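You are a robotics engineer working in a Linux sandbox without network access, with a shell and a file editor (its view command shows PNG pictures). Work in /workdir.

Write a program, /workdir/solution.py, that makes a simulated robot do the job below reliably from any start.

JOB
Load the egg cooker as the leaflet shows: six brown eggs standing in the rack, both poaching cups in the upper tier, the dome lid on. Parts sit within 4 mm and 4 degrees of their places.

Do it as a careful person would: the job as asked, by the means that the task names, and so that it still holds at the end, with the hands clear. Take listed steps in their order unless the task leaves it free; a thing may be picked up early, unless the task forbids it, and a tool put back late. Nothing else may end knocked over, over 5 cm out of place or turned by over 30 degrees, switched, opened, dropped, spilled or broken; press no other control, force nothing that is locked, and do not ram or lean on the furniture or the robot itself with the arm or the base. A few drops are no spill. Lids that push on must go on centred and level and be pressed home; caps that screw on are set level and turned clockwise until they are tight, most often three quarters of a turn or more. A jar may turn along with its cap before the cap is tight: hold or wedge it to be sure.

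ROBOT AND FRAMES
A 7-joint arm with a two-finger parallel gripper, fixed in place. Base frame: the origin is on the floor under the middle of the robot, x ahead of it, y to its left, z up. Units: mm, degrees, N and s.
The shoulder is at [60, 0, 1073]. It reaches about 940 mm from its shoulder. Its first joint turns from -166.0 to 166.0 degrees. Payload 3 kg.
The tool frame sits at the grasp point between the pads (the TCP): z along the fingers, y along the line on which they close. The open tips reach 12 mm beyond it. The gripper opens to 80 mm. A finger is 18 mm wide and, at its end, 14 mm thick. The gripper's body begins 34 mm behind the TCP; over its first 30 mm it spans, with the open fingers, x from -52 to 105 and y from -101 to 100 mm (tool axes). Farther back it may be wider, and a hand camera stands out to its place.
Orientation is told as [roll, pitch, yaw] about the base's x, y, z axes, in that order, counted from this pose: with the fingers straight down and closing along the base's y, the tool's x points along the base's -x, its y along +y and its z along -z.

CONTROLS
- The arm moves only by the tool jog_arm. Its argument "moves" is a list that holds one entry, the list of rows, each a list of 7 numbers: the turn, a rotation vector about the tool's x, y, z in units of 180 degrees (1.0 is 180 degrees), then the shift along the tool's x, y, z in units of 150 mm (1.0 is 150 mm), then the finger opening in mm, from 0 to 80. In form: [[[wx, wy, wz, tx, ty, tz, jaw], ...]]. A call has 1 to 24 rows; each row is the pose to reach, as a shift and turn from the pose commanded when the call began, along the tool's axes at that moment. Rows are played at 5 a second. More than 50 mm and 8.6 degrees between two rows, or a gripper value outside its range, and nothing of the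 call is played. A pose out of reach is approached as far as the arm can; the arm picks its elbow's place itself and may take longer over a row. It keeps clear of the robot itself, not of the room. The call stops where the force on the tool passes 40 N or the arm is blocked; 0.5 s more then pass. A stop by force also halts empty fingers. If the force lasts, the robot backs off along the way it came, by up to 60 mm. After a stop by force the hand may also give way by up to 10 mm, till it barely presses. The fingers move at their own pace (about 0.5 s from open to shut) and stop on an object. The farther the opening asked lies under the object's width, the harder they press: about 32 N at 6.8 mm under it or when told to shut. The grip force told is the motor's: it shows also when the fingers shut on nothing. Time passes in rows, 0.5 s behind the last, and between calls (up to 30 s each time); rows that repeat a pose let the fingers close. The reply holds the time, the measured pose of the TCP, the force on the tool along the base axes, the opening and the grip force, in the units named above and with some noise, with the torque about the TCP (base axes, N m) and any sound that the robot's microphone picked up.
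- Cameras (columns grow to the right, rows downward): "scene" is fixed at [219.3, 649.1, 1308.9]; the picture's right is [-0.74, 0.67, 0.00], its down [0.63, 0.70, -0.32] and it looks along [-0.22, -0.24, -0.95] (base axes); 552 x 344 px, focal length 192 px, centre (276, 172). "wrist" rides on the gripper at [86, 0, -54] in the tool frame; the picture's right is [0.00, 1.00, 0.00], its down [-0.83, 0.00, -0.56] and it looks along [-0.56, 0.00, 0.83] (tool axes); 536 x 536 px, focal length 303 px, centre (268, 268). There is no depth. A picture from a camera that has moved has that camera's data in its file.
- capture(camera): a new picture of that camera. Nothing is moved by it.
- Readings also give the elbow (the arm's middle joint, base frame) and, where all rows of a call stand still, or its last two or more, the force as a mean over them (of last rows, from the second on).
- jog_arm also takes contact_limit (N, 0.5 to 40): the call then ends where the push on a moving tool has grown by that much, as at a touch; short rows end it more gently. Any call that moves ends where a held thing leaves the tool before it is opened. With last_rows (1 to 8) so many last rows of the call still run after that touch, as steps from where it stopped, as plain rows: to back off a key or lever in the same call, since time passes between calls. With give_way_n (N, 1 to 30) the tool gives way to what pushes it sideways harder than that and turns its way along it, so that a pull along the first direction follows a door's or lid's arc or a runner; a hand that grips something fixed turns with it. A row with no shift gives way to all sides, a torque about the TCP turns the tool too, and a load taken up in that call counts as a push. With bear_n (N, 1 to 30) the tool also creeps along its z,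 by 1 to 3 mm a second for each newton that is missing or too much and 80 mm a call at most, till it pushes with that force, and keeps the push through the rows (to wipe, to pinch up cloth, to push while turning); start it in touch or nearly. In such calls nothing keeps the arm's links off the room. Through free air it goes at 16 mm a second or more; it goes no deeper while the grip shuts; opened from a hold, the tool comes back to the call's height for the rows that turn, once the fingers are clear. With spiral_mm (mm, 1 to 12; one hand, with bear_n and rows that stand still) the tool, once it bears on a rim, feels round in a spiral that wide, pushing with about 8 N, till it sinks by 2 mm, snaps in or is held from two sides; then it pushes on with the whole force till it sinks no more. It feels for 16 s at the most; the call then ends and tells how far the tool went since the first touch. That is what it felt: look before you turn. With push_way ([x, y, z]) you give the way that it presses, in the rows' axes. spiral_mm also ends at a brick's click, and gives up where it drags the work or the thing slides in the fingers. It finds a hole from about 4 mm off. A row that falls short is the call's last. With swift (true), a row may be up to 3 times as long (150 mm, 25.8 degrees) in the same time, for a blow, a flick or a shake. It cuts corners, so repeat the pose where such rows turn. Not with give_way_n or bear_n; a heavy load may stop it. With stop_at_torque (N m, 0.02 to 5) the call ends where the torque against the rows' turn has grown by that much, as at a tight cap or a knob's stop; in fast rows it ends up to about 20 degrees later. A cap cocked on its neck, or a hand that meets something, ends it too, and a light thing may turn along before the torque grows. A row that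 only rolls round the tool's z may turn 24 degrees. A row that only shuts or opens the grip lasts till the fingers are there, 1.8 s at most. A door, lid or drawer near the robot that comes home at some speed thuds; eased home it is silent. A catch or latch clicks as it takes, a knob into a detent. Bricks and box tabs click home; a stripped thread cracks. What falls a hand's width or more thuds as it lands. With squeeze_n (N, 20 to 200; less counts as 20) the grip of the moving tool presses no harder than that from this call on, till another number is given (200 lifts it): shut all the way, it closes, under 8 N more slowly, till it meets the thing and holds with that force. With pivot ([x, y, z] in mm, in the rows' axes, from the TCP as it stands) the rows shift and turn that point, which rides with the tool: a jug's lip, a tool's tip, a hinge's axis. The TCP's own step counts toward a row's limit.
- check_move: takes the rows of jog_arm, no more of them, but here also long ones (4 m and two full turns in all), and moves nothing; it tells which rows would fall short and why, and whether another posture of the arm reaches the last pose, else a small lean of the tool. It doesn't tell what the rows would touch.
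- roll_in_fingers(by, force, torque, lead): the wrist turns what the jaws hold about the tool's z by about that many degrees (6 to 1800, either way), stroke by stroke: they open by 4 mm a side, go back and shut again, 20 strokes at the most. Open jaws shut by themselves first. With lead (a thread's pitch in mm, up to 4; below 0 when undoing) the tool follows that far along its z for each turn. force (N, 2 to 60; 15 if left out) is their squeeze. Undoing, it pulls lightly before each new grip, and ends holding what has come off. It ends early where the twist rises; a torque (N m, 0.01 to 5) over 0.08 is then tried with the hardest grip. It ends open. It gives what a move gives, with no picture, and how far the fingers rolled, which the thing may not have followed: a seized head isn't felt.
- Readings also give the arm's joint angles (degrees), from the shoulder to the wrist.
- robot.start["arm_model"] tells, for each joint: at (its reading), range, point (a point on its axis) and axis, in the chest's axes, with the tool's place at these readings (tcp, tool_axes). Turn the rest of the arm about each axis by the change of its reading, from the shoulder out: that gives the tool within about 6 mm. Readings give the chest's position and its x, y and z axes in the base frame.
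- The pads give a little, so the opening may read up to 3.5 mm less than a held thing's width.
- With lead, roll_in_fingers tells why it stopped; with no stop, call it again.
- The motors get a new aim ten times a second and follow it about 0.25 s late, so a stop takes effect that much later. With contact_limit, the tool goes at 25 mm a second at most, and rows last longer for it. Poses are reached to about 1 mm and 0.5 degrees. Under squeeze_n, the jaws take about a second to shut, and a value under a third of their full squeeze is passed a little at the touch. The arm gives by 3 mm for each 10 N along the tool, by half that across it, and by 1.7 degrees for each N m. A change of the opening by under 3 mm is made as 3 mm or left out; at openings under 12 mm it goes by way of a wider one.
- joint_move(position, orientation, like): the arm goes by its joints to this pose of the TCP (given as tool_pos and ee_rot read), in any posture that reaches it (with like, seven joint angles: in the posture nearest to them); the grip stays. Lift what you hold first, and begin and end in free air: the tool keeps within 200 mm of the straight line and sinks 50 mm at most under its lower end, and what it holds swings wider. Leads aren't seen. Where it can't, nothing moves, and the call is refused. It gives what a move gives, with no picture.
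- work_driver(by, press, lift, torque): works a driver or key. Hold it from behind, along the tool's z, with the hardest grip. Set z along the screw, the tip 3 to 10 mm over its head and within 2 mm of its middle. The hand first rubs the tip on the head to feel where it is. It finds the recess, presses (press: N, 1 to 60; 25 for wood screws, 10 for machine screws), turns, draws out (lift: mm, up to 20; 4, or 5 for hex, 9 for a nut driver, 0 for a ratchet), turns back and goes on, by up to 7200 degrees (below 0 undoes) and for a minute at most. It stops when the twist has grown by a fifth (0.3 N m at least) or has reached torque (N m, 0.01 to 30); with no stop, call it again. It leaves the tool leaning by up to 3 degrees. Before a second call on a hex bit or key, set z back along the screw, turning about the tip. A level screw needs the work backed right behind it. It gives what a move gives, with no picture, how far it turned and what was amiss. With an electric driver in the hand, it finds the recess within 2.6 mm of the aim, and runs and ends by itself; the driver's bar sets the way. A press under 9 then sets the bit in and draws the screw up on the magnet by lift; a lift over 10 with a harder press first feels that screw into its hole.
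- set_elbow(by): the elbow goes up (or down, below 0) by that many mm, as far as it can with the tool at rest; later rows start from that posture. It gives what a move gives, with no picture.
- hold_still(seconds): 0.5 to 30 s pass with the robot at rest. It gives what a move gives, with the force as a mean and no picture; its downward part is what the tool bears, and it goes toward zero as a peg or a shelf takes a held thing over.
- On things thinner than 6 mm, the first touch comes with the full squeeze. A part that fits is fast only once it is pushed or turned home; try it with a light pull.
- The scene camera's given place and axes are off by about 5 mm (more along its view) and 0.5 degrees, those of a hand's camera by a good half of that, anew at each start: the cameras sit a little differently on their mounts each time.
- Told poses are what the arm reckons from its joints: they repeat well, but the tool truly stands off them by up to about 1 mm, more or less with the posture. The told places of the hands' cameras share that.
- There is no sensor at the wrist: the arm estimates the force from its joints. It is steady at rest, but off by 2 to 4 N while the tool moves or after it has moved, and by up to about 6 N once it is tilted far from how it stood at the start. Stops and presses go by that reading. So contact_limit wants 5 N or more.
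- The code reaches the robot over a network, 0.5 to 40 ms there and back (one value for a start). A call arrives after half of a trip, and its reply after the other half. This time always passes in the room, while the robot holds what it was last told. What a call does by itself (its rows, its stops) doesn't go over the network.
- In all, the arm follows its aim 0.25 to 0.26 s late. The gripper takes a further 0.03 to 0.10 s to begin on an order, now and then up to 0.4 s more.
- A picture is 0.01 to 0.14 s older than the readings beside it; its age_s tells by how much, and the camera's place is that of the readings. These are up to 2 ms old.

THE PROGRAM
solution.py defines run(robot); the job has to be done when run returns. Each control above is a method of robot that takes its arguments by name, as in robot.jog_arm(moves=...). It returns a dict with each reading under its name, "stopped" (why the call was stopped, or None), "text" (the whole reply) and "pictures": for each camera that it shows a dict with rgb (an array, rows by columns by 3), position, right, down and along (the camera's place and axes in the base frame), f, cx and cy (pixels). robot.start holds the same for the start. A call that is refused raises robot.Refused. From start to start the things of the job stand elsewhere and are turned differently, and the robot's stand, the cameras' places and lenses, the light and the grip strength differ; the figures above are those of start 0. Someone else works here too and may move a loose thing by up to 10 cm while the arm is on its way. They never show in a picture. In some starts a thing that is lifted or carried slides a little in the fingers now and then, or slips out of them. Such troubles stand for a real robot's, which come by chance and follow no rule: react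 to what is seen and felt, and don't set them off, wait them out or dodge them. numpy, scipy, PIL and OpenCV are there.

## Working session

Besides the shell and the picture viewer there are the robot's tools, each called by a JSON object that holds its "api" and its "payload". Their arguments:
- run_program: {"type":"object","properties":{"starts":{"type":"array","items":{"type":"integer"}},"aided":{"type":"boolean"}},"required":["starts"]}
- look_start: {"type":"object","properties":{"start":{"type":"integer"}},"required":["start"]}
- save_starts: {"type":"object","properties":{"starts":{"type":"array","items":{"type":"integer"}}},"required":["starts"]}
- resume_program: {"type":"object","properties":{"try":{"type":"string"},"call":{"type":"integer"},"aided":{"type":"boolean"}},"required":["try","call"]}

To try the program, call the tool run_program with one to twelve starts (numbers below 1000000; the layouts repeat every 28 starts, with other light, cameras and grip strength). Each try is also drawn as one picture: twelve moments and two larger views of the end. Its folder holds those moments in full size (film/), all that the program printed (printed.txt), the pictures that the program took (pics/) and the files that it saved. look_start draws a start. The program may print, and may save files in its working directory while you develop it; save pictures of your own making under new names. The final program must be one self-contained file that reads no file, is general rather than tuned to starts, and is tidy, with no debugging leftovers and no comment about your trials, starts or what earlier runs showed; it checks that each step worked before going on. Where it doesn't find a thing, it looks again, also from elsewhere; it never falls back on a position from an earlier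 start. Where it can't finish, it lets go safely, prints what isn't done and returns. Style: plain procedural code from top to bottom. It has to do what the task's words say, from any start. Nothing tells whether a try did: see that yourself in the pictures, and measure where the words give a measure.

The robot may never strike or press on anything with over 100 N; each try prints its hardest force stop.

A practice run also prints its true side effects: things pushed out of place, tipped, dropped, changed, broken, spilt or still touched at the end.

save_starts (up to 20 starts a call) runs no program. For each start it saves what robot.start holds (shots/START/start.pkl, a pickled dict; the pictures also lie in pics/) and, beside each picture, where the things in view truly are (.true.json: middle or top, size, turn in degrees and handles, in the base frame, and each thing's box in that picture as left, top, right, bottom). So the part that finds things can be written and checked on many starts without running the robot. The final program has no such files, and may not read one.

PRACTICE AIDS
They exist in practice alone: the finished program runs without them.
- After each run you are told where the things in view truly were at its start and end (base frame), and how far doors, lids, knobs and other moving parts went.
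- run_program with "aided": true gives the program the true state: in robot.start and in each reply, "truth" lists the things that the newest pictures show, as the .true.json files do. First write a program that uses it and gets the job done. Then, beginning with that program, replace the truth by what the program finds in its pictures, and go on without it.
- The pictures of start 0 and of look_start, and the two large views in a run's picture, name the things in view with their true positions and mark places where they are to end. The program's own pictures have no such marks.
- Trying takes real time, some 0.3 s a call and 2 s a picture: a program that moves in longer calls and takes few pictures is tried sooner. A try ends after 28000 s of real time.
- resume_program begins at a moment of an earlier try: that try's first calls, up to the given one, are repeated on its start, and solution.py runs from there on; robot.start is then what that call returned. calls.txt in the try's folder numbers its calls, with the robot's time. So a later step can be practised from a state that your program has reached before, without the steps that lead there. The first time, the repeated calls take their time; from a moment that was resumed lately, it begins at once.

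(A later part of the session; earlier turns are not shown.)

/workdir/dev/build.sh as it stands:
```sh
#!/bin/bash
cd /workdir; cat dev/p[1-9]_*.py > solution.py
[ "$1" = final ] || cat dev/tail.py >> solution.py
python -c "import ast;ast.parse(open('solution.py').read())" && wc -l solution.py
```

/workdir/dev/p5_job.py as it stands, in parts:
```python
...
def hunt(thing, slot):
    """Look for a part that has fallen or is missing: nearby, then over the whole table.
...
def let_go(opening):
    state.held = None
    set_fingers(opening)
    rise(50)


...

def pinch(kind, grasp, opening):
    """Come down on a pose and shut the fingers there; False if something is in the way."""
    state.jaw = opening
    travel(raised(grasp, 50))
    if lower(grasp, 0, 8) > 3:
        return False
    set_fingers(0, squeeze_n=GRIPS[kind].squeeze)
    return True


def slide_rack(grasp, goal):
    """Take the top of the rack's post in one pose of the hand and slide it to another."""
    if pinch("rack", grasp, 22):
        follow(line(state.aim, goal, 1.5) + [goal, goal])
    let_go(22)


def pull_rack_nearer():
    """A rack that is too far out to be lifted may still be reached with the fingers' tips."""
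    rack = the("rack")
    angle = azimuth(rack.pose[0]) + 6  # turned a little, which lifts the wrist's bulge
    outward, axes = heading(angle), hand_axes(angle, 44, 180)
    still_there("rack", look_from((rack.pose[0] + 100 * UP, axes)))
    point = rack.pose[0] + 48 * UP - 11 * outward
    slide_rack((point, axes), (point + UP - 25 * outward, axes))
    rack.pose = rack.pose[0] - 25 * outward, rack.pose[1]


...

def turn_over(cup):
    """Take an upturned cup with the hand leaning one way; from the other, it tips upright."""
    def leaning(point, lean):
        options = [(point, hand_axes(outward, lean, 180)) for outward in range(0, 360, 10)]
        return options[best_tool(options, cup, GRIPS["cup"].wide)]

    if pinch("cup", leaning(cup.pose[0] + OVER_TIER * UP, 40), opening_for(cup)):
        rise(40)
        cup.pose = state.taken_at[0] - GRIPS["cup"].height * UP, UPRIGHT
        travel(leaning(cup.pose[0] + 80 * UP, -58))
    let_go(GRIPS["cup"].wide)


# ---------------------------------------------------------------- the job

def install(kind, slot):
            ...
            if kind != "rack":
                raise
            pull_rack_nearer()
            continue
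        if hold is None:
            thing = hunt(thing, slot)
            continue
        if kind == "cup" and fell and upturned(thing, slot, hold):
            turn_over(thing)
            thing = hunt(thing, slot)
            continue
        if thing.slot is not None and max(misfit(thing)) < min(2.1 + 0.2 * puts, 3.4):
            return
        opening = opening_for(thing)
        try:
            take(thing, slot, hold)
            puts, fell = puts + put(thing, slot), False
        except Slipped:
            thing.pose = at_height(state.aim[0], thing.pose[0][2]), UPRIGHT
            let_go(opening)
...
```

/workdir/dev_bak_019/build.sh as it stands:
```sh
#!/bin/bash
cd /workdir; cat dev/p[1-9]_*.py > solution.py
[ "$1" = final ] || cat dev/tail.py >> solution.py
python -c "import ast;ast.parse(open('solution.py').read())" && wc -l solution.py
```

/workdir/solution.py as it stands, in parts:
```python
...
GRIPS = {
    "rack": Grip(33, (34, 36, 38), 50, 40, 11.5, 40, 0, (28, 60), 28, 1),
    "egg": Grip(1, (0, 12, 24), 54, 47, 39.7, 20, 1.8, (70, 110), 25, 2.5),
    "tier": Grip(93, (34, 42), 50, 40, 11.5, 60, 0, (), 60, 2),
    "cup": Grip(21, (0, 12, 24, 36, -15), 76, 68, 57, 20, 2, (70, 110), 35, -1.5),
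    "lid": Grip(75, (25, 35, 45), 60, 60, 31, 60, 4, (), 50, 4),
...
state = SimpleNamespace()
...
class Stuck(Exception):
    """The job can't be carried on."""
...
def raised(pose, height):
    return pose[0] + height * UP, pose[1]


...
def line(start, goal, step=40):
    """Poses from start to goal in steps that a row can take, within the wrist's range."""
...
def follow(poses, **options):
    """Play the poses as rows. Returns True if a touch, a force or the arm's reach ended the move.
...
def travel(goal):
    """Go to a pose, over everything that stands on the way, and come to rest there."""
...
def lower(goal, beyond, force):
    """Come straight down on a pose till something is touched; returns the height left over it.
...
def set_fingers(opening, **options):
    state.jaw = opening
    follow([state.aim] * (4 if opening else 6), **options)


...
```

```bash
cd /workdir; cat dev/p2_vision.py; cat dev/p3_find.py
```

```text
# ---------------------------------------------------------------- pictures

def make_shot(picture, tool=None, gap=None):
    """A picture with its camera; the hand's camera comes with the tool's pose and opening."""
    place = np.array(picture["position"], float)
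    axes = np.array([picture["right"], picture["down"], picture["along"]], float).T
    if tool is not None:
        place = tool[0] + axes @ CAMERA_AXES.T @ CAMERA_PLACE
    light = cv2.GaussianBlur(picture["rgb"].astype(np.float32) ** GAMMA, (0, 0), 0.6)
    shot = SimpleNamespace(rgb=light ** (1 / GAMMA), told=(place, axes), focal=picture["f"],
                           centre=np.array([picture["cx"], picture["cy"]]) - 0.5, tool=tool)
    shot.clear = np.zeros(shot.rgb.shape[:2], np.uint8)
    shot.clear[3:-3, 3:-3] = 1
    if tool is not None:
        hide_hand(shot, gap)
    return shot


def hide_hand(shot, gap):
    """Strike the fingers and the gripper's body out of a picture of the hand's camera."""
    blocks = [[(x, side * (gap / 2 + y), z) for x in (-10, 10) for y, z in section]
              for side in (-1, 1)
              for section in ([(-1.5, 13), (16, 13), (16, -7), (-1.5, -7)],
                              [(6, -2), (17, -2), (29, -20), (29, -45), (6, -45)])]
    blocks.append([(9, y, z) for y in (-90, 90) for z in (-32, -60)])
    place, axes = joined((CAMERA_PLACE, CAMERA_AXES), mount())
    for block in blocks:
        seen = (np.array(block) - place) @ axes
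        corners = seen[:, :2] / seen[:, 2:] * shot.focal + shot.centre
        cv2.fillConvexPoly(shot.clear, cv2.convexHull(corners.astype(np.int32)), 0)


def mount():
    """How the hand's camera truly sits, relative to its told pose."""
    return state.mount[:3], turn(state.mount[3:])


def camera(shot):
    return shot.told if shot.tool is None else joined(shot.told, mount())


def project(shot, points):
    eye, axes = camera(shot)
    seen = (points - eye) @ axes
    return seen[..., :2] / np.maximum(seen[..., 2:], 1) * shot.focal + shot.centre


def ground_point(shot, pixel, z):
    """Where the ray through a pixel is at height z."""
    eye, axes = camera(shot)
    ray = axes @ np.append((pixel - shot.centre) / shot.focal, 1)
    return eye + ray * (z - eye[2]) / min(ray[2], -0.1)


def sample(image, pixels):
    if image.ndim == 3:
        return np.stack([sample(image[..., k], pixels) for k in range(3)], -1)
    return map_coordinates(image, [pixels[..., 1], pixels[..., 0]], order=1, mode="nearest")


def tone(kind, rgb):
    """A measure that is higher on the part than around it, in light and in shadow."""
    red, green, blue = np.moveaxis(rgb, -1, 0)
    if kind in ("base", "knob", "lid"):
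        return (green - red) / (green + red + 20) * (3 if kind == "lid" else 1)
    if kind in ("rack", "tier"):
        return 0.5 * np.log(rgb.min(-1) + 15)
    return (red - blue) / (red + blue + 20)


# ---------------------------------------------------------------- outlines and their fit

def egg_point(normals):
    """The points of the egg's shell that have these normals."""
    flat = np.linalg.norm(normals[:, :2], axis=1)
    radius, height = EGG_PROFILE[(np.c_[flat, normals[:, 2]] @ EGG_PROFILE.T).argmax(1)].T
    return np.c_[unit(normals[:, :2]) * radius[:, None], height]


def outline(kind, pose, eye, holes=True):
    """Points of a part's outline seen from the eye, and the way out of the part at each."""
    eye = pose[1].T @ (eye - pose[0])
    if kind == "egg":
        toward = unit(eye)
        side = unit(np.cross(toward, (0.3, 0.1, 0.9)))
        around = heading(np.arange(0, 360, 3)) @ np.array([side, np.cross(toward, side), toward])
        normals = around
        for _ in range(3):
            sine = (egg_point(normals) * normals).sum(1, keepdims=True) / np.linalg.norm(eye)
            sine = np.minimum(sine, 0.9)
            normals = around * np.sqrt(1 - sine ** 2) + toward * sine
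        return egg_point(normals), normals
    points, normals = [], []
    for offset, direction, radius, height, upper, side in EDGES[kind]:
        if offset and not holes:
            continue
        radial = heading(np.linspace(0, 360, int(10 + 1.6 * radius), endpoint=False))
        ring = offset * heading(direction) + radius * radial + height * UP
        wall_shows = side * (radial * unit(eye - ring)).sum(1)
        keep = (wall_shows < (0.3 if kind == "base" and side < 0 else 0.12)) == upper
        across = unit(np.cross(ring - eye, np.cross(UP, radial)))
        across *= np.sign((across * radial).sum(1, keepdims=True)) * side
        points.append(ring[keep])
        normals.append(across[keep])
    return np.vstack(points), np.vstack(normals)


def hidden(thing, shot, points):
    """Which of a thing's points other things hide; an egg doesn't show against an egg either."""
    eye = camera(shot)[0]
    covered = np.zeros(len(points), bool)
    if thing.kind == "egg" and thing is not state.held:  # its foot is in the holder or the rack
        covered = points[:, 2] < thing.pose[0][2] - 16
    for other in state.things:
        if other is thing or (other.kind == thing.kind and not thing.known):
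            continue
        place, axes = joined(shot.tool, state.grip) if other is state.held else other.pose
        start, ways = (eye - place) @ axes, (points - eye) @ axes
        depth = 3 if other.kind == thing.kind else 1
        for height, inner, outer in BULK[other.kind]:
            share = (height - start[2]) / (ways[:, 2] - 1e-6)
            radius = np.linalg.norm(start[:2] + share[:, None] * ways[:, :2], axis=1)
            covered |= (share > 0) & (share < depth) & (radius > inner - 0.5) & (radius < outer + 1.5)
    return covered


def match_edges(thing, pose, shot, reach):
    """For each outline point in view: the picture's edge within reach (px) across the outline."""
    eye, axes = camera(shot)
    points, normals = outline(thing.kind, pose, eye)
    placed = pose[0] + points @ pose[1].T
    pixels = project(shot, placed)
    shown = (sample(shot.clear, pixels) > 0.5) & ~hidden(thing, shot, placed)
    points, pixels = points[shown], pixels[shown]
    across = unit((normals[shown] @ pose[1].T @ axes)[:, :2])
    steps = np.arange(-reach - 2.5, reach + 2.6, 0.25)
    colours = sample(shot.rgb, pixels[:, None] + steps[:, None] * across[:, None])
    if thing.kind == "lid" and len(points):  # its foot ring is faint behind the glass
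        colours = uniform_filter1d(colours, 5, axis=0)
    level, steps = tone(thing.kind, colours), steps[4:-4]
    drop = level[:, :-8] - level[:, 8:]
    if thing is state.held and thing.kind == "egg":  # it may lie against anything, wood too
        drop = 0.3 * np.linalg.norm(np.log((colours[:, :-8] + 15) / (colours[:, 8:] + 15)), axis=-1)
    best = (drop * (np.abs(steps) <= reach) * (1 - 0.3 * np.abs(steps) / reach)).argmax(1)
    change = np.linalg.norm(colours[:, 2:-6] ** GAMMA - colours[:, 6:-2] ** GAMMA, axis=-1)
    change *= np.abs(steps - steps[best, None]) <= 1.5
    weight = np.maximum(change - 0.5 * change.max(1, keepdims=True), 0) + 1e-9
    found = drop[np.arange(len(best)), best] > 0.035
    edges = pixels + across * ((weight * steps).sum(1) / weight.sum(1))[:, None]
    return SimpleNamespace(shot=shot, points=points[found], edges=edges[found],
                           across=across[found], shown=len(points))


def fit(thing, shots, slack=(10, 10, 5, 2, 2, 5), reach=6, pose=None, frame=UPRIGHT, calibrate=False):
    """Lay a thing's outline on the pictures' edges, starting from its pose or the one given.

    slack tells how far the pose may be off (shift and turn, in the frame's axes) and reach how
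    far an edge is sought (px). With calibrate the mount of the hand's camera is fitted too.
    Returns the pose and the share of the outline in view that lies on an edge, in the worst picture.
    """
    pose = pose or thing.pose
    slack = np.r_[slack, 0.3, (4, 4, 8, 0.5, 0.5, 0.5) if calibrate else ()]
    slack[5] = slack[5] if thing.kind in REPEAT else 0.01
    change = np.zeros(len(slack))

    def changed(values):
        if calibrate:
            state.mount = values[7:].copy()
        return pose[0] + frame @ values[:3], turn(frame @ values[3:6]) @ pose[1]

    def misses(values):
        point, axes = changed(values)
        return [((project(m.shot, point + m.points @ axes.T) - m.edges) * m.across).sum(1) + values[6]
                for m in matches]

    for width in (reach, reach, reach * 0.6, 3, 2, 2):
        matches = [match_edges(thing, changed(change), shot, max(width, 2)) for shot in shots]
        if sum(len(m.points) for m in matches) < 15:
            return pose, 0.0
        for _ in range(2):
            weight = 0.4 / np.hypot(max(width / 5, 0.4), np.concatenate(misses(change)))
            change = least_squares(lambda v: np.r_[np.concatenate(misses(v)) * weight, v / slack],
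                                   change, x_scale=slack, max_nfev=3).x
    shares = [(np.abs(miss) < 1).sum() / max(m.shown, 25) for m, miss in zip(matches, misses(change))]
    return changed(change), min(shares)


# ---------------------------------------------------------------- finding things

def new_thing(kind, pose, known=False):
    """slot is the bearing of its seat on the part under it, once it has been put there."""
    return SimpleNamespace(kind=kind, pose=pose, known=known, slot=None)


def the(kind):
    return next(thing for thing in state.things if thing.kind == kind)


def loose(kind):
    return [thing for thing in state.things if thing.kind == kind and thing.slot is None]


def seated(kind):
    return [thing for thing in state.things if thing.kind == kind and thing.slot is not None]


def in_cooker(thing):
    return apart(thing.pose[0], the("base").pose[0]) < 90


def slopes(kind, shot, blur):
    """The rise of a kind's tone to the right and downward, and where the picture is clear."""
    level = cv2.GaussianBlur(tone(kind, shot.rgb), (0, 0), blur)
    down, right = np.gradient(level * blur)
    return np.dstack([right, down, shot.clear])


def edge_scores(kind, shot, slope, points, axes, holes):
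    """How well a part's outline lies on edges if it stands at each of these nearby points."""
    eye, view = camera(shot)
    rim, normals = outline(kind, (points.mean(0), axes), eye, holes)
    every = 1 if holes else max(len(rim) // 40, 1)
    across = unit((normals[::every] @ axes.T @ view)[:, :2])
    pixels = project(shot, points[:, None] + rim[::every] @ axes.T)
    pixels = np.rint(np.clip(pixels, 0, np.array(slope.shape[1::-1]) - 1)).astype(int)
    seen = slope[pixels[..., 1], pixels[..., 0]]
    drop = np.tanh(-(seen[..., :2] * across).sum(-1) / 0.04) * seen[..., 2]
    return drop.sum(1) / np.maximum(seen[..., 2].sum(1), 0.7 * len(across))


def candidates(kind, shot, centre, radius, most, lean=UPRIGHT):
    """The likeliest poses of a part within a radius of the centre, at its height."""
    kind = "knob" if kind == "lid" else kind
    pixel = np.linalg.norm(camera(shot)[0] - centre) / shot.focal
    step = max(2.5 * pixel, 2.0)
    slope = slopes(kind, shot, 0.7 * step / pixel)
    offsets = np.arange(-radius, radius + step, step)
    grid = centre + np.dstack(np.meshgrid(offsets, offsets, 0))
    scores = np.zeros(grid.shape[:2])
    for i in range(0, len(offsets), 24):
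        for j in range(0, len(offsets), 24):
            tile = grid[i:i + 24, j:j + 24]
            scores[i:i + 24, j:j + 24] = edge_scores(
                kind, shot, slope, tile.reshape(-1, 3), lean, False).reshape(tile.shape[:2])
    peaks = (scores == maximum_filter(scores, int(30 / step))) & (scores > 0.25)
    poses = []
    for point in grid[peaks][np.argsort(-scores[peaks])[:most]]:
        turns = [lean @ yawed(yaw) for yaw in range(0, REPEAT.get(kind, 1), 3)]
        poses.append((point, max(turns, key=lambda a: edge_scores(kind, shot, slope, point[None], a, True)[0])))
    return poses


def right_colour(kind, pose, shot):
    """Eggs are brown, cups yellow and the lid's knob is teal; the others go by their shape."""
    if kind not in ("egg", "cup", "lid"):
        return True
    radius, height = {"egg": (10, 3), "cup": (24, 26), "lid": (10, 75)}[kind]
    spots = pose[0] + (height * UP + radius * heading(np.arange(0, 360, 20))) @ pose[1].T
    red, green, blue = np.median(sample(shot.rgb, project(shot, spots)), 0) + 5
    if kind == "lid":
        return green > 1.1 * red
    yellow = green ** 2 / (red * blue)  # a warm or cool cast leaves this as it is
    return red > 1.3 * blue and (yellow > 1.45 if kind == "cup" else 0.7 < yellow < 1.45)


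def find(kind, shot, centre, radius):
    """The poses of all parts of a kind that show near the centre, the clearest first."""
    found = []
    for pose in candidates(kind, shot, centre, radius, COUNT.get(kind, 1) + 4):
        if right_colour(kind, pose, shot):
            slack = (10, 10, 10, 2, 2, 5) if kind in REPEAT else (10, 10, 1, 0.3, 0.3, 1)
            found.append(fit(new_thing(kind, pose), [shot], slack))
    poses = []
    for pose, share in sorted(found, key=lambda result: -result[1]):
        if share > SURE[kind] and all(apart(pose[0], other[0]) > 35 for other in poses):
            poses.append(pose)
    return poses


def note_places(kind, poses):
    """Give the loose things of a kind the nearest of these poses; return those that got one."""
    poses = [pose for pose in poses if all(apart(pose[0], t.pose[0]) > 25 for t in seated(kind))]
    things, noted = loose(kind), []
    costs = np.array([[apart(t.pose[0], pose[0]) ** 2 for pose in poses] for t in things])
    pairs = dict(zip(*linear_sum_assignment(costs.reshape(len(things), len(poses)))[::-1]))
    for k, pose in enumerate(poses):
        if k in pairs:
            things[pairs[k]].pose = pose
            noted.append(things[pairs[k]])
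        elif len(seated(kind)) + len(loose(kind)) < COUNT[kind]:
            state.things.append(new_thing(kind, pose, known=True))
            noted.append(state.things[-1])
    return noted


def best_fit(thing, shots, starts, slack, reach, frame=UPRIGHT):
    """Fit from one starting pose after the other, till the outline lies well."""
    best = (thing.pose, 0.0)
    for pose in starts:
        best = max(best, fit(thing, shots, slack, reach, pose, frame), key=lambda result: result[1])
        if best[1] > SURE[thing.kind] + 0.25:
            break
    return best


def spot_fallen(thing, shots):
    """The pose of a part that fell near its noted place, at any height and leaning too, or None."""
    kind, best = thing.kind, (thing.pose, 0.0)
    others = [t.pose[0] for t in state.things if t.kind == kind and t is not thing]
    lowest = state.table - (20 if kind == "cup" else 5)  # an upturned cup seems to stand deeper
    for tilt in [0 * UP, *(24 * heading(np.arange(0, 360, 60)))]:
        for z in state.table + np.arange(0, 160, 12):
            centre = at_height(thing.pose[0], z)
            for pose in candidates(kind, shots[0], centre, 170, len(others) + 2, turn(tilt)):
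                if right_colour(kind, pose, shots[0]):
                    pose, share = fit(thing, shots, (15, 15, 15, 10, 10, 10), 20, pose)
                    free = all(apart(pose[0], other) > 25 for other in others)
                    if share > best[1] and free and pose[0][2] > lowest:
                        best = pose, share
        if best[1] > SURE[kind] - 0.1:
            return best[0]
    return None


def spot_base(shot):
    """The cooker's base in a picture, at whatever height it stands, and how well it fits."""
    teal = (tone("base", shot.rgb) > 0.12) & (shot.clear > 0)
    boxes = cv2.connectedComponentsWithStats(teal.astype(np.uint8))[2][1:]
    best = (None, 0.0)
    for left, top, width, height, _ in sorted(boxes, key=lambda box: -box[4])[:3]:
        for drop in 150 * 1.1 ** np.arange(18):
            z = camera(shot)[0][2] - drop
            centre = ground_point(shot, np.array([left + width / 2, top + height / 2]), z) - 60 * UP
            size = 190 * shot.focal / np.linalg.norm(centre - camera(shot)[0])
            if 0.6 < max(width, height) / size < 1.7:
                for pose in candidates("base", shot, centre, 60, 1):
                    result = fit(new_thing("base", pose), [shot], (30, 30, 30, 0.3, 0.3, 1))
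                    best = max(best, result, key=lambda r: r[1])
    return best


def lamp_bearing(shot, base):
    """The bearing of the orange lamp on the base's wall, or None if it doesn't show."""
    angles = np.arange(0, 360, 0.25)
    wall = base + 93 * heading(angles)
    pixels = project(shot, wall + np.arange(18, 37)[:, None, None] * UP)
    shows = (heading(angles) * unit(camera(shot)[0] - wall)).sum(1) > 0.35
    orange = uniform_filter1d(-tone("base", sample(shot.rgb, pixels)), 5, axis=0)
    middle = uniform_filter1d(orange, 24, mode="wrap")
    contrast = middle - np.maximum(np.roll(middle, 40, 1), np.roll(middle, -40, 1))
    contrast *= shows & (sample(shot.clear, pixels) > 0.5) & (middle > 0.05)
    row, column = np.unravel_index(contrast.argmax(), contrast.shape)
    if contrast[row, column] < 0.2:
        return None
    near = np.arange(-32, 33)
    profile = orange[row].take(column + near, mode="wrap")
    weight = np.clip(profile - middle[row, column] + 0.7 * contrast[row, column],
                     0, 0.4 * contrast[row, column])
    return angles[column] + 0.25 * (weight @ near) / weight.sum()
```

```bash
cd /workdir; cat dev/sum.sh; cat dev/exp_push.py; cat dev/exp_drop.py; ls; ls runs 2>/dev/null | tail -5
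```

```text
#!/bin/bash
# events and the last egg check of each run
for d in /workdir/runs/$1_*; do echo "== $(basename $d) eggchecks $(grep -c "study egg.*MISFIT" $d/log.txt) $(grep -E "inspect (egg|rack)" $d/log.txt | tail -7 | sed -e 's/.*truetilt \([0-9]*\) MISFIT \([0-9.]*\) \([0-9.]*\)/\1(\2,\3)/' | tr '\n' ' ') $(tail -1 $d/printed.txt)"; grep -E "HUNT|FEEL|TURNOVER|PULL|DROP|GAP|STOP|SLIP|MOVED|PUTBACK|REFOUND|None|SOUND|CENTRE|lamp False" $d/log.txt | cut -c1-200; done

# ================= practice: push the rack or the base outward first
_install = install
_done = []
def install(kind, slot):
    if not _done:
        _done.append(1)
        seed = int(state.robot.start["pictures"]["scene"]["rgb"].astype(int).sum())
        rng = np.random.default_rng(seed)
        if "rack" in PUSH:
            rack = the("rack"); study(rack, 0); out = azimuth(rack.pose[0]); ax = hand_axes(out, 42, 180)
            want = rng.uniform(*PUSH["rack"]); d = want - apart(rack.pose[0], state.shoulder)
            state.jaw = 0; p = rack.pose[0] + 42 * UP - 26 * heading(out)
            travel(raised((p, ax), 50)); lower((p, ax), 0, 8)
            g = (p + (d + 6.5) * heading(out), ax); follow(line(state.aim, g, 2) + [g, g]); follow(line(state.aim, (p, ax), 5)); rise(60)
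            _log("PUSHED rack to", want)
        if "base" in PUSH:
            base = the("base"); out = 45; ax = hand_axes(out, 0, 90)
            want = rng.uniform(*PUSH["base"]); d = 0
            while apart(base.pose[0] + d * heading(out), state.shoulder) < want: d += 1
            state.jaw = 40; p = base.pose[0] + 60 * UP - 91 * heading(out)
            travel(raised((p, ax), 50)); lower((p, ax), 0, 8); set_fingers(0, squeeze_n=70)
            up = raised((p, ax), 8); g = (up[0] + d * heading(out), ax); end = raised(g, -8)
            follow(line(state.aim, up, 2) + line(up, g, 4) + line(g, end, 2) + [end, end]); set_fingers(40); rise(60)
            _log("PUSHED base to", want)
    _install(kind, slot)

# ================= practice: let parts fall on purpose
_D = SimpleNamespace(rng=None, rows=0, at=None, left=dict(DROPS))
_jog = _R.jog_arm
def _jog_drop(s, **k):
    if _D.rng is None: _D.rng = np.random.default_rng(int(s.start["pictures"]["scene"]["rgb"].astype(int).sum()))
    if not state.held: _D.at = None; return _jog(s, **k)
    if _D.at is None:
        _D.rows = 0; _D.at = int(_D.rng.integers(*ROWS)) if _D.left.get(state.held.kind, 0) > 0 else 10**6
    rows = k["moves"][0]
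    if _D.rows + len(rows) <= _D.at:
        _D.rows += len(rows); return _jog(s, **k)
    n = _D.at - _D.rows; wide = GRIPS[state.held.kind].width + 12
    cut = rows[:n + 3]; cut = cut + [cut[-1]] * (n + 4 - len(cut))
    r = dict(_jog(s, moves=[[row[:6] + [wide if i >= n else row[6]] for i, row in enumerate(cut)]], **{a: b for a, b in k.items() if a != 'moves'}))
    _log("DROP", state.held.kind, "row", _D.at, r["tool_pos"]); _D.left[state.held.kind] -= 1
    r["finger_gap"], r["stopped"] = 0.0, "dropped"; _D.at = None
    return r
_R.jog_arm = _jog_drop
if NO_EGGS:
    _install, _inspect = install, inspect
    def install(kind, slot):
        if kind != "egg": _install(kind, slot)
    def inspect(kind):
        if kind != "egg": _inspect(kind)
dev
dev_bak_019
dev_bak_028
pics
runs
shots
solution.py
start0
031_start56
031_start59
031_start64
032_start56
032_start59
```

```bash
cd /workdir; python - <<'E'
import re
p='dev/p5_job.py'; s=open(p).read()
a=s.index('def turn_over(cup):'); b=s.index('# ---------------------------------------------------------------- the job')
s=s[:a]+s[b:]
s=s.replace('''            turn_over(thing)
            thing = hunt(thing, slot)
            continue
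''','''            raise Stuck("a cup fell and lies upside down")
''')
old=s[s.index('def pinch(kind'):s.index('def pull_rack_nearer')]
new='''def slide_rack(grasp, goal):
    """Take the top of the rack's post in one pose of the hand and slide it to another."""
    state.jaw = 22
    travel(raised(grasp, 50))
    if lower(grasp, 0, 8) <= 3:
        set_fingers(0, squeeze_n=GRIPS["rack"].squeeze)
        follow(line(state.aim, goal, 1.5) + [goal, goal])
    let_go(22)


'''
s=s.replace(old,new)
open(p,'w').write(s)
p='dev/tail.py'; s=open(p).read()
s='\n'.join(l for l in s.split('\n') if 'turn_over' not in l)
open(p,'w').write(s)
E
grep -n "pinch\|turn_over" dev/p*.py; dev/build.sh; echo 'PUSH=dict(rack=(890,908))' >> solution.py; cat dev/exp_push.py >> solution.py
```

```text
1234 solution.py
```

{"api": "run_program", "payload": {"starts": [62,78,79], "aided": true}}

```text
start 62: the program ran to its end; ended at 817 s after 425 calls; force stops 0; side effects: none; picture: runs/033_start62/film.png
truly, at the start (base frame, mm): egg cooker base middle [349.0, 583.0, 770.0], turned -42.0 degrees; egg rack middle [276.0, 846.0, 773.0], turned -36.0 degrees; brown egg middle [71.0, 744.0, 783.0], turned -48.0 degrees; brown egg middle [112.0, 698.0, 783.0], turned -49.0 degrees; brown egg middle [154.0, 652.0, 783.0], turned -49.0 degrees; brown egg middle [116.0, 785.0, 783.0], turned -48.0 degrees; brown egg middle [158.0, 740.0, 783.0], turned -48.0 degrees; brown egg middle [200.0, 694.0, 783.0], turned -48.0 degrees; upper tier middle [483.0, 382.0, 801.0], turned -28.0 degrees; poaching cup middle [570.0, 246.0, 762.0], turned -48.0 degrees; poaching cup middle [645.0, 312.0, 762.0], turned -48.0 degrees; dome lid middle [638.0, 520.0, 789.0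], turned -48.0 degrees; black cutting board middle [598.0, 410.0, 744.0], turned -48.0 degrees
truly, at the end (base frame, mm): egg cooker base middle [349.0, 583.0, 770.0], turned -42.0 degrees; egg rack middle [350.0, 584.0, 809.0], turned -43.0 degrees; upper tier middle [349.0, 584.0, 845.0], turned -42.0 degrees; poaching cup middle [382.0, 555.0, 860.0], turned 17.0 degrees; poaching cup middle [316.0, 614.0, 860.0], turned 14.0 degrees; dome lid middle [349.0, 584.0, 903.0], turned -25.0 degrees; pink egg holder middle [135.0, 719.0, 756.0], turned -48.0 degrees; grey cutting board middle [209.0, 786.0, 744.0], turned -48.0 degrees; black cutting board middle [598.0, 410.0, 744.0], turned -48.0 degrees
The egg cooker is loaded.

start 78: the program ran to its end; ended at 816 s after 424 calls; force stops 0; side effects: none; picture: runs/033_start78/film.png
truly, at the start (base frame, mm): egg cooker base middle [388.0, 604.0, 770.0], turned -53.0 degrees; egg rack middle [281.0, 858.0, 773.0], turned -37.0 degrees; brown egg middle [72.0, 762.0, 783.0], turned -50.0 degrees; brown egg middle [113.0, 715.0, 783.0], turned -50.0 degrees; brown egg middle [153.0, 668.0, 783.0], turned -50.0 degrees; brown egg middle [119.0, 802.0, 783.0], turned -50.0 degrees; brown egg middle [160.0, 755.0, 783.0], turned -50.0 degrees; brown egg middle [200.0, 708.0, 783.0], turned -50.0 degrees; upper tier middle [516.0, 366.0, 801.0], turned -25.0 degrees; poaching cup middle [612.0, 236.0, 762.0], turned -45.0 degrees; poaching cup middle [683.0, 307.0, 762.0], turned -45.0 degrees; dome lid middle [663.0, 514.0, 789.0], turned -45.0 degrees; black cutting board middle [629.0, 402.0, 744.0], turned -45.0 degrees
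truly, at the end (base frame, mm): egg cooker base middle [388.0, 604.0, 770.0], turned -53.0 degrees; egg rack middle [388.0, 606.0, 809.0], turned -53.0 degrees; brown egg middle [440.0, 612.0, 807.0], turned -37.0 degrees; upper tier middle [388.0, 605.0, 845.0], turned -53.0 degrees; poaching cup middle [415.0, 571.0, 860.0], turned 10.0 degrees; poaching cup middle [361.0, 641.0, 860.0], turned 10.0 degrees; dome lid middle [388.0, 605.0, 903.0], turned -23.0 degrees; grey cutting board middle [212.0, 799.0, 744.0], turned -49.0 degrees; pink egg holder middle [137.0, 736.0, 756.0], turned -49.0 degrees; egg cooker leaflet middle [574.0, 908.0, 873.0], turned -45.0 degrees
The egg cooker is loaded.

start 79: the program ran to its end; ended at 1099 s after 563 calls; force stops 0; side effects: none; picture: runs/033_start79/film.png
truly, at the start (base frame, mm): egg cooker base middle [362.0, 572.0, 770.0], turned -49.0 degrees; egg rack middle [273.0, 852.0, 773.0], turned -29.0 degrees; brown egg middle [81.0, 728.0, 783.0], turned -42.0 degrees; brown egg middle [127.0, 687.0, 783.0], turned -42.0 degrees; brown egg middle [174.0, 646.0, 783.0], turned -42.0 degrees; brown egg middle [122.0, 774.0, 783.0], turned -42.0 degrees; brown egg middle [168.0, 733.0, 783.0], turned -42.0 degrees; brown egg middle [215.0, 692.0, 783.0], turned -42.0 degrees; upper tier middle [503.0, 386.0, 801.0], turned -24.0 degrees; poaching cup middle [601.0, 257.0, 762.0], turned -44.0 degrees; poaching cup middle [670.0, 329.0, 762.0], turned -44.0 degrees; dome lid middle [647.0, 535.0, 789.0], turned -44.0 degrees; black cutting board middle [615.0, 423.0, 744.0], turned -44.0 degrees
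truly, at the end (base frame, mm): egg cooker base middle [362.0, 572.0, 770.0], turned -49.0 degrees; egg rack middle [362.0, 571.0, 809.0], turned -50.0 degrees; upper tier middle [363.0, 573.0, 845.0], turned -50.0 degrees; poaching cup middle [392.0, 540.0, 860.0], turned 12.0 degrees; poaching cup middle [334.0, 607.0, 860.0], turned 9.0 degrees; dome lid middle [363.0, 574.0, 903.0], turned -21.0 degrees; pink egg holder middle [147.0, 709.0, 756.0], turned -42.0 degrees; grey cutting board middle [214.0, 785.0, 744.0], turned -41.0 degrees; black cutting board middle [615.0, 423.0, 744.0], turned -44.0 degrees
The egg cooker is loaded.
```

```bash
cd /workdir; dev/sum.sh 033; grep -h "PUSHED\|study rack" runs/033_*/log.txt | cut -c1-200
```

```text
== 033_start62 eggchecks 6 0(1.2,0.5) 2(0.4,2.0) 2(0.1,0.8) 2(0.4,1.5) 1(0.3,0.6) 0(0.2,1.2) 1(0.2,1.2)  The egg cooker is loaded.
 106.8 #16 MOVED? egg rack [284.0, 877.0, 773.0] -36.0 0 32
 130.3 #17 PULL RACK
== 033_start78 eggchecks 6 0(1.1,0.2) 1(0.2,0.2) 2(0.2,1.0) 2(0.4,1.6) 2(0.2,2.1) 1(0.3,0.8) 1(0.3,1.4)  The egg cooker is loaded.
 112.8 #17 MOVED? egg rack [284.0, 873.0, 773.0] -38.0 0 15
 133.6 #18 PULL RACK
== 033_start79 eggchecks 8 0(0.3,0.4) 1(0.2,1.6) 1(0.2,2.2) 1(0.2,1.2) 1(0.2,0.8) 2(0.3,2.1) 2(0.4,1.0)  The egg cooker is loaded.
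  96.0 #13 MOVED? egg rack [280.0, 880.0, 773.0] -29.0 0 29
 118.0 #14 PULL RACK
 704.1 #95 CENTRE RACK
1048.0 #149 MOVED? dome lid [622.0, 460.0, 789.0] -44.0 0 79
  81.6 #15 study rack 0 (75, 34) [276.0 846.1 748.1] yaw 24.5 tilt(-0.1 -0.1) ERR (-0.1 0.1 0.6) yaw 0.5 truetilt 0 share 0.99 
 101.9 #15 PUSHED rack to 904.1232409186921
 140.4 #19 study rack 0 (80, 34) [280.6 852.2 748.0] yaw 24.3 tilt(-0.0 -0.1) ERR (0.6 0.1 0.5) yaw 0.3 truetilt 0 share 0.98 
 172.6 #23 study rack 0 (65, 34) [348.6 583.3 783.8] yaw 17.4 tilt(0.0 0.0) ERR (-0.4 0.3 0.3) yaw 0.4 truetilt 0 share 0.77 MISFIT 0.7 0.4
  92.7 #16 study rack 0 (80, 38) [279.7 858.4 748.4] yaw 22.6 tilt(0.0 -0.1) ERR (-1.3 0.3 0.9) yaw -0.4 truetilt 0 share 0.97 
 108.4 #16 PUSHED rack to 900.0808049483854
 144.8 #20 study rack 0 (75, 34) [278.8 848.4 748.1] yaw 22.3 tilt(0.2 -0.2) ERR (-1.1 0.3 0.6) yaw 0.3 truetilt 0 share 0.98 
 176.7 #24 study rack 0 (60, 34) [387.5 605.7 783.9] yaw 6.8 tilt(0.1 -0.2) ERR (-0.5 0.6 0.4) yaw -0.2 truetilt 0 share 0.83 MISFIT 0.9 0.4
  73.7 #12 study rack 0 (75, 34) [274.6 851.5 749.6] yaw 31.2 tilt(-0.4 -0.1) ERR (1.4 -0.5 2.1) yaw 0.2 truetilt 0 share 0.99 
  91.2 #12 PUSHED rack to 906.1017111258465
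 128.8 #16 study rack 0 (75, 34) [278.3 855.2 749.7] yaw 32.3 tilt(-0.3 -0.0) ERR (1.1 -0.8 2.2) yaw 0.3 truetilt 0 share 0.98 
 162.7 #20 study rack 0 (60, 34) [362.9 571.9 785.7] yaw 11.0 tilt(-0.3 0.1) ERR (0.8 -0.0 2.2) yaw 1.0 truetilt 0 share 0.78 MISFIT 0.7 0.5
```

View /workdir/runs/033_start79/film.png

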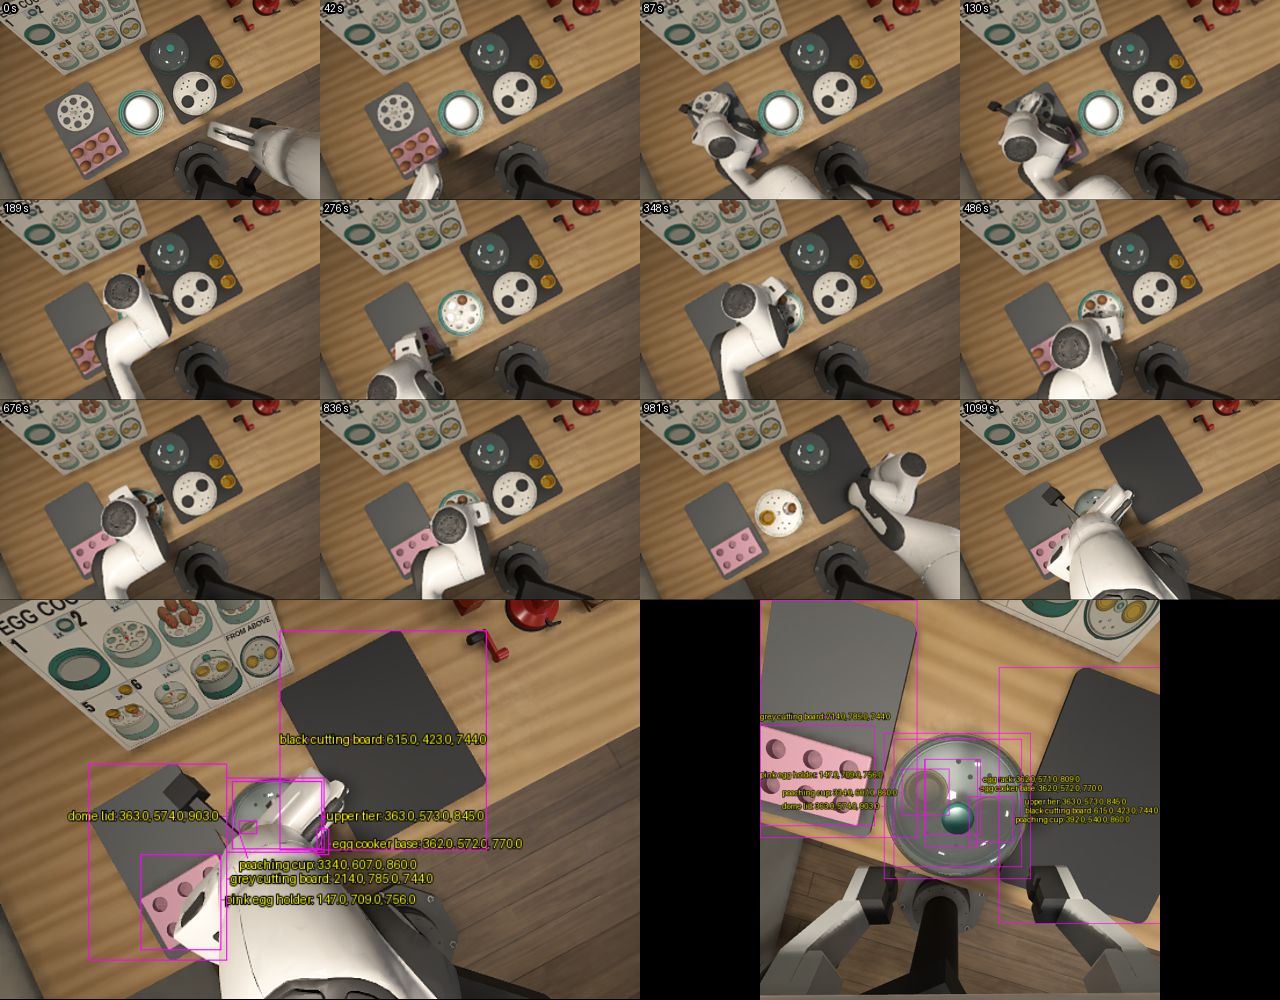

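```bash
cd /workdir; dev/build.sh; echo 'DROPS=dict(cup=3); ROWS=(3,26); NO_EGGS=True' >> solution.py; cat dev/exp_drop.py >> solution.py
```

```text
1234 solution.py
```

{"api": "run_program", "payload": {"starts": [56,59,64,66,70,73], "aided": true}}

```text
start 56: the program ran to its end; ended at 462 s after 226 calls; force stops 0; side effects: none; picture: runs/034_start56/film.png
truly, at the start (base frame, mm): egg cooker base middle [404.0, 612.0, 770.0], turned -44.0 degrees; egg rack middle [274.0, 855.0, 773.0], turned -28.0 degrees; brown egg middle [85.0, 726.0, 783.0], turned -41.0 degrees; brown egg middle [132.0, 686.0, 783.0], turned -41.0 degrees; brown egg middle [180.0, 646.0, 783.0], turned -41.0 degrees; brown egg middle [124.0, 773.0, 783.0], turned -41.0 degrees; brown egg middle [172.0, 733.0, 783.0], turned -41.0 degrees; brown egg middle [219.0, 694.0, 783.0], turned -41.0 degrees; upper tier middle [497.0, 385.0, 801.0], turned -27.0 degrees; poaching cup middle [588.0, 252.0, 762.0], turned -47.0 degrees; poaching cup middle [661.0, 320.0, 762.0], turned -47.0 degrees; dome lid middle [648.0, 528.0, 789.0], turned -47.0 degrees; black cutting board middle [611.0, 417.0, 744.0], turned -47.0 degrees
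truly, at the end (base frame, mm): egg cooker base middle [404.0, 612.0, 770.0], turned -44.0 degrees; egg rack middle [404.0, 612.0, 809.0], turned -45.0 degrees; brown egg middle [85.0, 726.0, 783.0], turned -41.0 degrees; brown egg middle [132.0, 686.0, 783.0], turned -41.0 degrees; brown egg middle [180.0, 646.0, 783.0], turned -41.0 degrees; brown egg middle [124.0, 773.0, 783.0], turned -41.0 degrees; brown egg middle [172.0, 733.0, 783.0], turned -41.0 degrees; brown egg middle [219.0, 694.0, 783.0], turned -41.0 degrees; upper tier middle [405.0, 614.0, 845.0], turned -45.0 degrees; poaching cup middle [436.0, 583.0, 860.0], turned 17.0 degrees; poaching cup middle [372.0, 645.0, 860.0], turned 16.0 degrees; dome lid middle [405.0, 614.0, 903.0], turned -25.0 degrees; grey cutting board middle [216.0, 786.0, 744.0], turned -40.0 degrees; pink egg holder middle [152.0, 710.0, 756.0], turned -40.0 degrees; black cutting board middle [611.0, 417.0, 744.0], turned -47.0 degrees; egg cooker leaflet middle [683.0, 862.0, 873.0], turned -42.0 degrees
The egg cooker is loaded.

start 59: the program ran to its end; ended at 324 s after 156 calls; force stops 3, the hardest at 58 N; side effects: none; picture: runs/034_start59/film.png
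truly, at the start (base frame, mm): egg cooker base middle [378.0, 590.0, 770.0], turned -44.0 degrees; egg rack middle [297.0, 855.0, 773.0], turned -34.0 degrees; brown egg middle [95.0, 747.0, 783.0], turned -47.0 degrees; brown egg middle [138.0, 702.0, 783.0], turned -47.0 degrees; brown egg middle [181.0, 657.0, 783.0], turned -47.0 degrees; brown egg middle [140.0, 790.0, 783.0], turned -47.0 degrees; brown egg middle [183.0, 745.0, 783.0], turned -47.0 degrees; brown egg middle [226.0, 700.0, 783.0], turned -47.0 degrees; upper tier middle [508.0, 357.0, 801.0], turned -19.0 degrees; poaching cup middle [618.0, 237.0, 762.0], turned -39.0 degrees; poaching cup middle [680.0, 315.0, 762.0], turned -39.0 degrees; dome lid middle [638.0, 519.0, 789.0], turned -39.0 degrees; black cutting board middle [617.0, 404.0, 744.0], turned -39.0 degrees
truly, at the end (base frame, mm): egg cooker base middle [378.0, 590.0, 770.0], turned -44.0 degrees; egg rack middle [378.0, 590.0, 809.0], turned -44.0 degrees; brown egg middle [95.0, 747.0, 783.0], turned -47.0 degrees; brown egg middle [138.0, 702.0, 783.0], turned -47.0 degrees; brown egg middle [181.0, 657.0, 783.0], turned -47.0 degrees; brown egg middle [140.0, 790.0, 783.0], turned -47.0 degrees; brown egg middle [183.0, 745.0, 783.0], turned -47.0 degrees; brown egg middle [226.0, 700.0, 783.0], turned -47.0 degrees; upper tier middle [377.0, 592.0, 845.0], turned -44.0 degrees; poaching cup middle [618.0, 237.0, 762.0], turned -39.0 degrees; poaching cup middle [508.0, 568.0, 754.0], turned 177.0 degrees; dome lid middle [638.0, 519.0, 789.0], turned -39.0 degrees; black cutting board middle [617.0, 404.0, 744.0], turned -39.0 degrees; egg cooker leaflet middle [649.0, 871.0, 873.0], turned -44.0 degrees; grey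 cutting board middle [233.0, 792.0, 744.0], turned -46.0 degrees; pink egg holder middle [161.0, 723.0, 756.0], turned -46.0 degrees
Stopped: the hand can't get to where it should be. Not done: cup, lid.

start 64: the program ran to its end; ended at 530 s after 269 calls; force stops 0; side effects: none; picture: runs/034_start64/film.png
truly, at the start (base frame, mm): egg cooker base middle [357.0, 601.0, 770.0], turned -44.0 degrees; egg rack middle [260.0, 864.0, 773.0], turned -27.0 degrees; brown egg middle [72.0, 733.0, 783.0], turned -40.0 degrees; brown egg middle [120.0, 693.0, 783.0], turned -40.0 degrees; brown egg middle [168.0, 654.0, 783.0], turned -40.0 degrees; brown egg middle [112.0, 780.0, 783.0], turned -40.0 degrees; brown egg middle [159.0, 741.0, 783.0], turned -40.0 degrees; brown egg middle [207.0, 702.0, 783.0], turned -40.0 degrees; upper tier middle [475.0, 376.0, 801.0], turned -24.0 degrees; poaching cup middle [572.0, 247.0, 762.0], turned -44.0 degrees; poaching cup middle [642.0, 319.0, 762.0], turned -44.0 degrees; dome lid middle [620.0, 526.0, 789.0], turned -44.0 degrees; black cutting board middle [587.0, 413.0, 744.0], turned -44.0 degrees
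truly, at the end (base frame, mm): egg cooker base middle [357.0, 601.0, 770.0], turned -45.0 degrees; egg rack middle [357.0, 601.0, 809.0], turned -44.0 degrees; brown egg middle [72.0, 733.0, 783.0], turned -40.0 degrees; brown egg middle [120.0, 693.0, 783.0], turned -40.0 degrees; brown egg middle [168.0, 654.0, 783.0], turned -40.0 degrees; brown egg middle [112.0, 780.0, 783.0], turned -40.0 degrees; brown egg middle [159.0, 741.0, 783.0], turned -40.0 degrees; brown egg middle [207.0, 702.0, 783.0], turned -40.0 degrees; upper tier middle [357.0, 602.0, 845.0], turned -45.0 degrees; poaching cup middle [387.0, 571.0, 860.0], turned 18.0 degrees; poaching cup middle [326.0, 634.0, 860.0], turned 22.0 degrees; dome lid middle [357.0, 602.0, 903.0], turned -21.0 degrees; pink egg holder middle [140.0, 717.0, 756.0], turned -39.0 degrees; grey cutting board middle [203.0, 794.0, 744.0], turned -39.0 degrees; black cutting board middle [587.0, 413.0, 744.0], turned -44.0 degrees
The egg cooker is loaded.

start 66: the program ran to its end; ended at 298 s after 141 calls; force stops 3, the hardest at 44 N; side effects: none; picture: runs/034_start66/film.png
truly, at the start (base frame, mm): egg cooker base middle [414.0, 620.0, 770.0], turned -28.0 degrees; egg rack middle [268.0, 851.0, 773.0], turned -34.0 degrees; brown egg middle [66.0, 743.0, 783.0], turned -47.0 degrees; brown egg middle [109.0, 698.0, 783.0], turned -47.0 degrees; brown egg middle [152.0, 654.0, 783.0], turned -47.0 degrees; brown egg middle [110.0, 786.0, 783.0], turned -47.0 degrees; brown egg middle [154.0, 741.0, 783.0], turned -47.0 degrees; brown egg middle [197.0, 697.0, 783.0], turned -47.0 degrees; upper tier middle [515.0, 356.0, 801.0], turned -25.0 degrees; poaching cup middle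 [611.0, 225.0, 762.0], turned -45.0 degrees; poaching cup middle [681.0, 296.0, 762.0], turned -45.0 degrees; dome lid middle [661.0, 503.0, 789.0], turned -45.0 degrees; black cutting board middle [628.0, 391.0, 744.0], turned -45.0 degrees
truly, at the end (base frame, mm): egg cooker base middle [414.0, 620.0, 770.0], turned -28.0 degrees; egg rack middle [415.0, 619.0, 809.0], turned -88.0 degrees; brown egg middle [66.0, 743.0, 783.0], turned -47.0 degrees; brown egg middle [109.0, 698.0, 783.0], turned -47.0 degrees; brown egg middle [152.0, 654.0, 783.0], turned -47.0 degrees; brown egg middle [110.0, 786.0, 783.0], turned -47.0 degrees; brown egg middle [154.0, 741.0, 783.0], turned -47.0 degrees; brown egg middle [197.0, 697.0, 783.0], turned -47.0 degrees; upper tier middle [416.0, 621.0, 845.0], turned -28.0 degrees; poaching cup middle [476.0, 507.0, 754.0], turned 90.0 degrees; dome lid middle [661.0, 503.0, 789.0], turned -45.0 degrees; black cutting board middle [628.0, 391.0, 744.0], turned -45.0 degrees; egg cooker leaflet middle [663.0, 860.0, 873.0], turned -36.0 degrees; grey cutting board middle [203.0, 789.0, 744.0], turned -46.0 degrees; pink egg holder middle [131.0, 719.0, 756.0], turned -46.0 degrees
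Stopped: the hand can't get to where it should be. Not done: cup, lid.

start 70: the program ran to its end; ended at 500 s after 247 calls; force stops 0; side effects: none; picture: runs/034_start70/film.png
truly, at the start (base frame, mm): egg cooker base middle [347.0, 600.0, 770.0], turned -50.0 degrees; egg rack middle [260.0, 850.0, 773.0], turned -34.0 degrees; brown egg middle [58.0, 743.0, 783.0], turned -47.0 degrees; brown egg middle [101.0, 698.0, 783.0], turned -47.0 degrees; brown egg middle [143.0, 653.0, 783.0], turned -47.0 degrees; brown egg middle [103.0, 786.0, 783.0], turned -47.0 degrees; brown egg middle [145.0, 741.0, 783.0], turned -47.0 degrees; brown egg middle [188.0, 696.0, 783.0], turned -47.0 degrees; upper tier middle [492.0, 384.0, 801.0], turned -28.0 degrees; poaching cup middle [581.0, 248.0, 762.0], turned -48.0 degrees; poaching cup middle [655.0, 315.0, 762.0], turned -48.0 degrees; dome lid middle [647.0, 523.0, 789.0], turned -48.0 degrees; pink egg holder middle [123.0, 719.0, 756.0], turned -46.0 degrees
truly, at the end (base frame, mm): egg cooker base middle [347.0, 600.0, 770.0], turned -50.0 degrees; egg rack middle [347.0, 599.0, 809.0], turned -50.0 degrees; brown egg middle [58.0, 743.0, 783.0], turned -47.0 degrees; brown egg middle [101.0, 698.0, 783.0], turned -47.0 degrees; brown egg middle [143.0, 653.0, 783.0], turned -47.0 degrees; brown egg middle [103.0, 786.0, 783.0], turned -47.0 degrees; brown egg middle [145.0, 741.0, 783.0], turned -47.0 degrees; brown egg middle [188.0, 696.0, 783.0], turned -47.0 degrees; upper tier middle [347.0, 601.0, 845.0], turned -50.0 degrees; poaching cup middle [376.0, 567.0, 860.0], turned 10.0 degrees; poaching cup middle [319.0, 635.0, 860.0], turned 11.0 degrees; dome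 lid middle [347.0, 601.0, 903.0], turned -23.0 degrees; pink egg holder middle [123.0, 719.0, 756.0], turned -46.0 degrees; grey cutting board middle [195.0, 788.0, 744.0], turned -46.0 degrees
The egg cooker is loaded.

start 73: the program ran to its end; ended at 477 s after 238 calls; force stops 0; side effects: none; picture: runs/034_start73/film.png
truly, at the start (base frame, mm): egg cooker base middle [404.0, 631.0, 770.0], turned -50.0 degrees; egg rack middle [268.0, 844.0, 773.0], turned -32.0 degrees; brown egg middle [71.0, 727.0, 783.0], turned -44.0 degrees; brown egg middle [116.0, 684.0, 783.0], turned -44.0 degrees; brown egg middle [161.0, 642.0, 783.0], turned -44.0 degrees; brown egg middle [113.0, 772.0, 783.0], turned -44.0 degrees; brown egg middle [158.0, 729.0, 783.0], turned -44.0 degrees; brown egg middle [203.0, 687.0, 783.0], turned -44.0 degrees; upper tier middle [491.0, 368.0, 801.0], turned -24.0 degrees; poaching cup middle [587.0, 238.0, 762.0], turned -44.0 degrees; poaching cup middle [657.0, 309.0, 762.0], turned -44.0 degrees; dome lid middle [636.0, 516.0, 789.0], turned -44.0 degrees
truly, at the end (base frame, mm): egg cooker base middle [404.0, 631.0, 770.0], turned -50.0 degrees; egg rack middle [403.0, 632.0, 809.0], turned -50.0 degrees; brown egg middle [71.0, 727.0, 783.0], turned -44.0 degrees; brown egg middle [116.0, 684.0, 783.0], turned -44.0 degrees; brown egg middle [161.0, 642.0, 783.0], turned -44.0 degrees; brown egg middle [114.0, 772.0, 783.0], turned -44.0 degrees; brown egg middle [158.0, 729.0, 783.0], turned -44.0 degrees; brown egg middle [203.0, 687.0, 783.0], turned -44.0 degrees; upper tier middle [404.0, 632.0, 845.0], turned -50.0 degrees; poaching cup middle [432.0, 599.0, 860.0], turned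 13.0 degrees; poaching cup middle [376.0, 665.0, 860.0], turned -30.0 degrees; dome lid middle [404.0, 633.0, 903.0], turned -23.0 degrees; grey cutting board middle [206.0, 779.0, 744.0], turned -44.0 degrees; egg cooker leaflet middle [696.0, 797.0, 873.0], turned -40.0 degrees; pink egg holder middle [137.0, 707.0, 756.0], turned -44.0 degrees; black cutting board middle [604.0, 404.0, 744.0], turned -44.0 degrees
The egg cooker is loaded.
```

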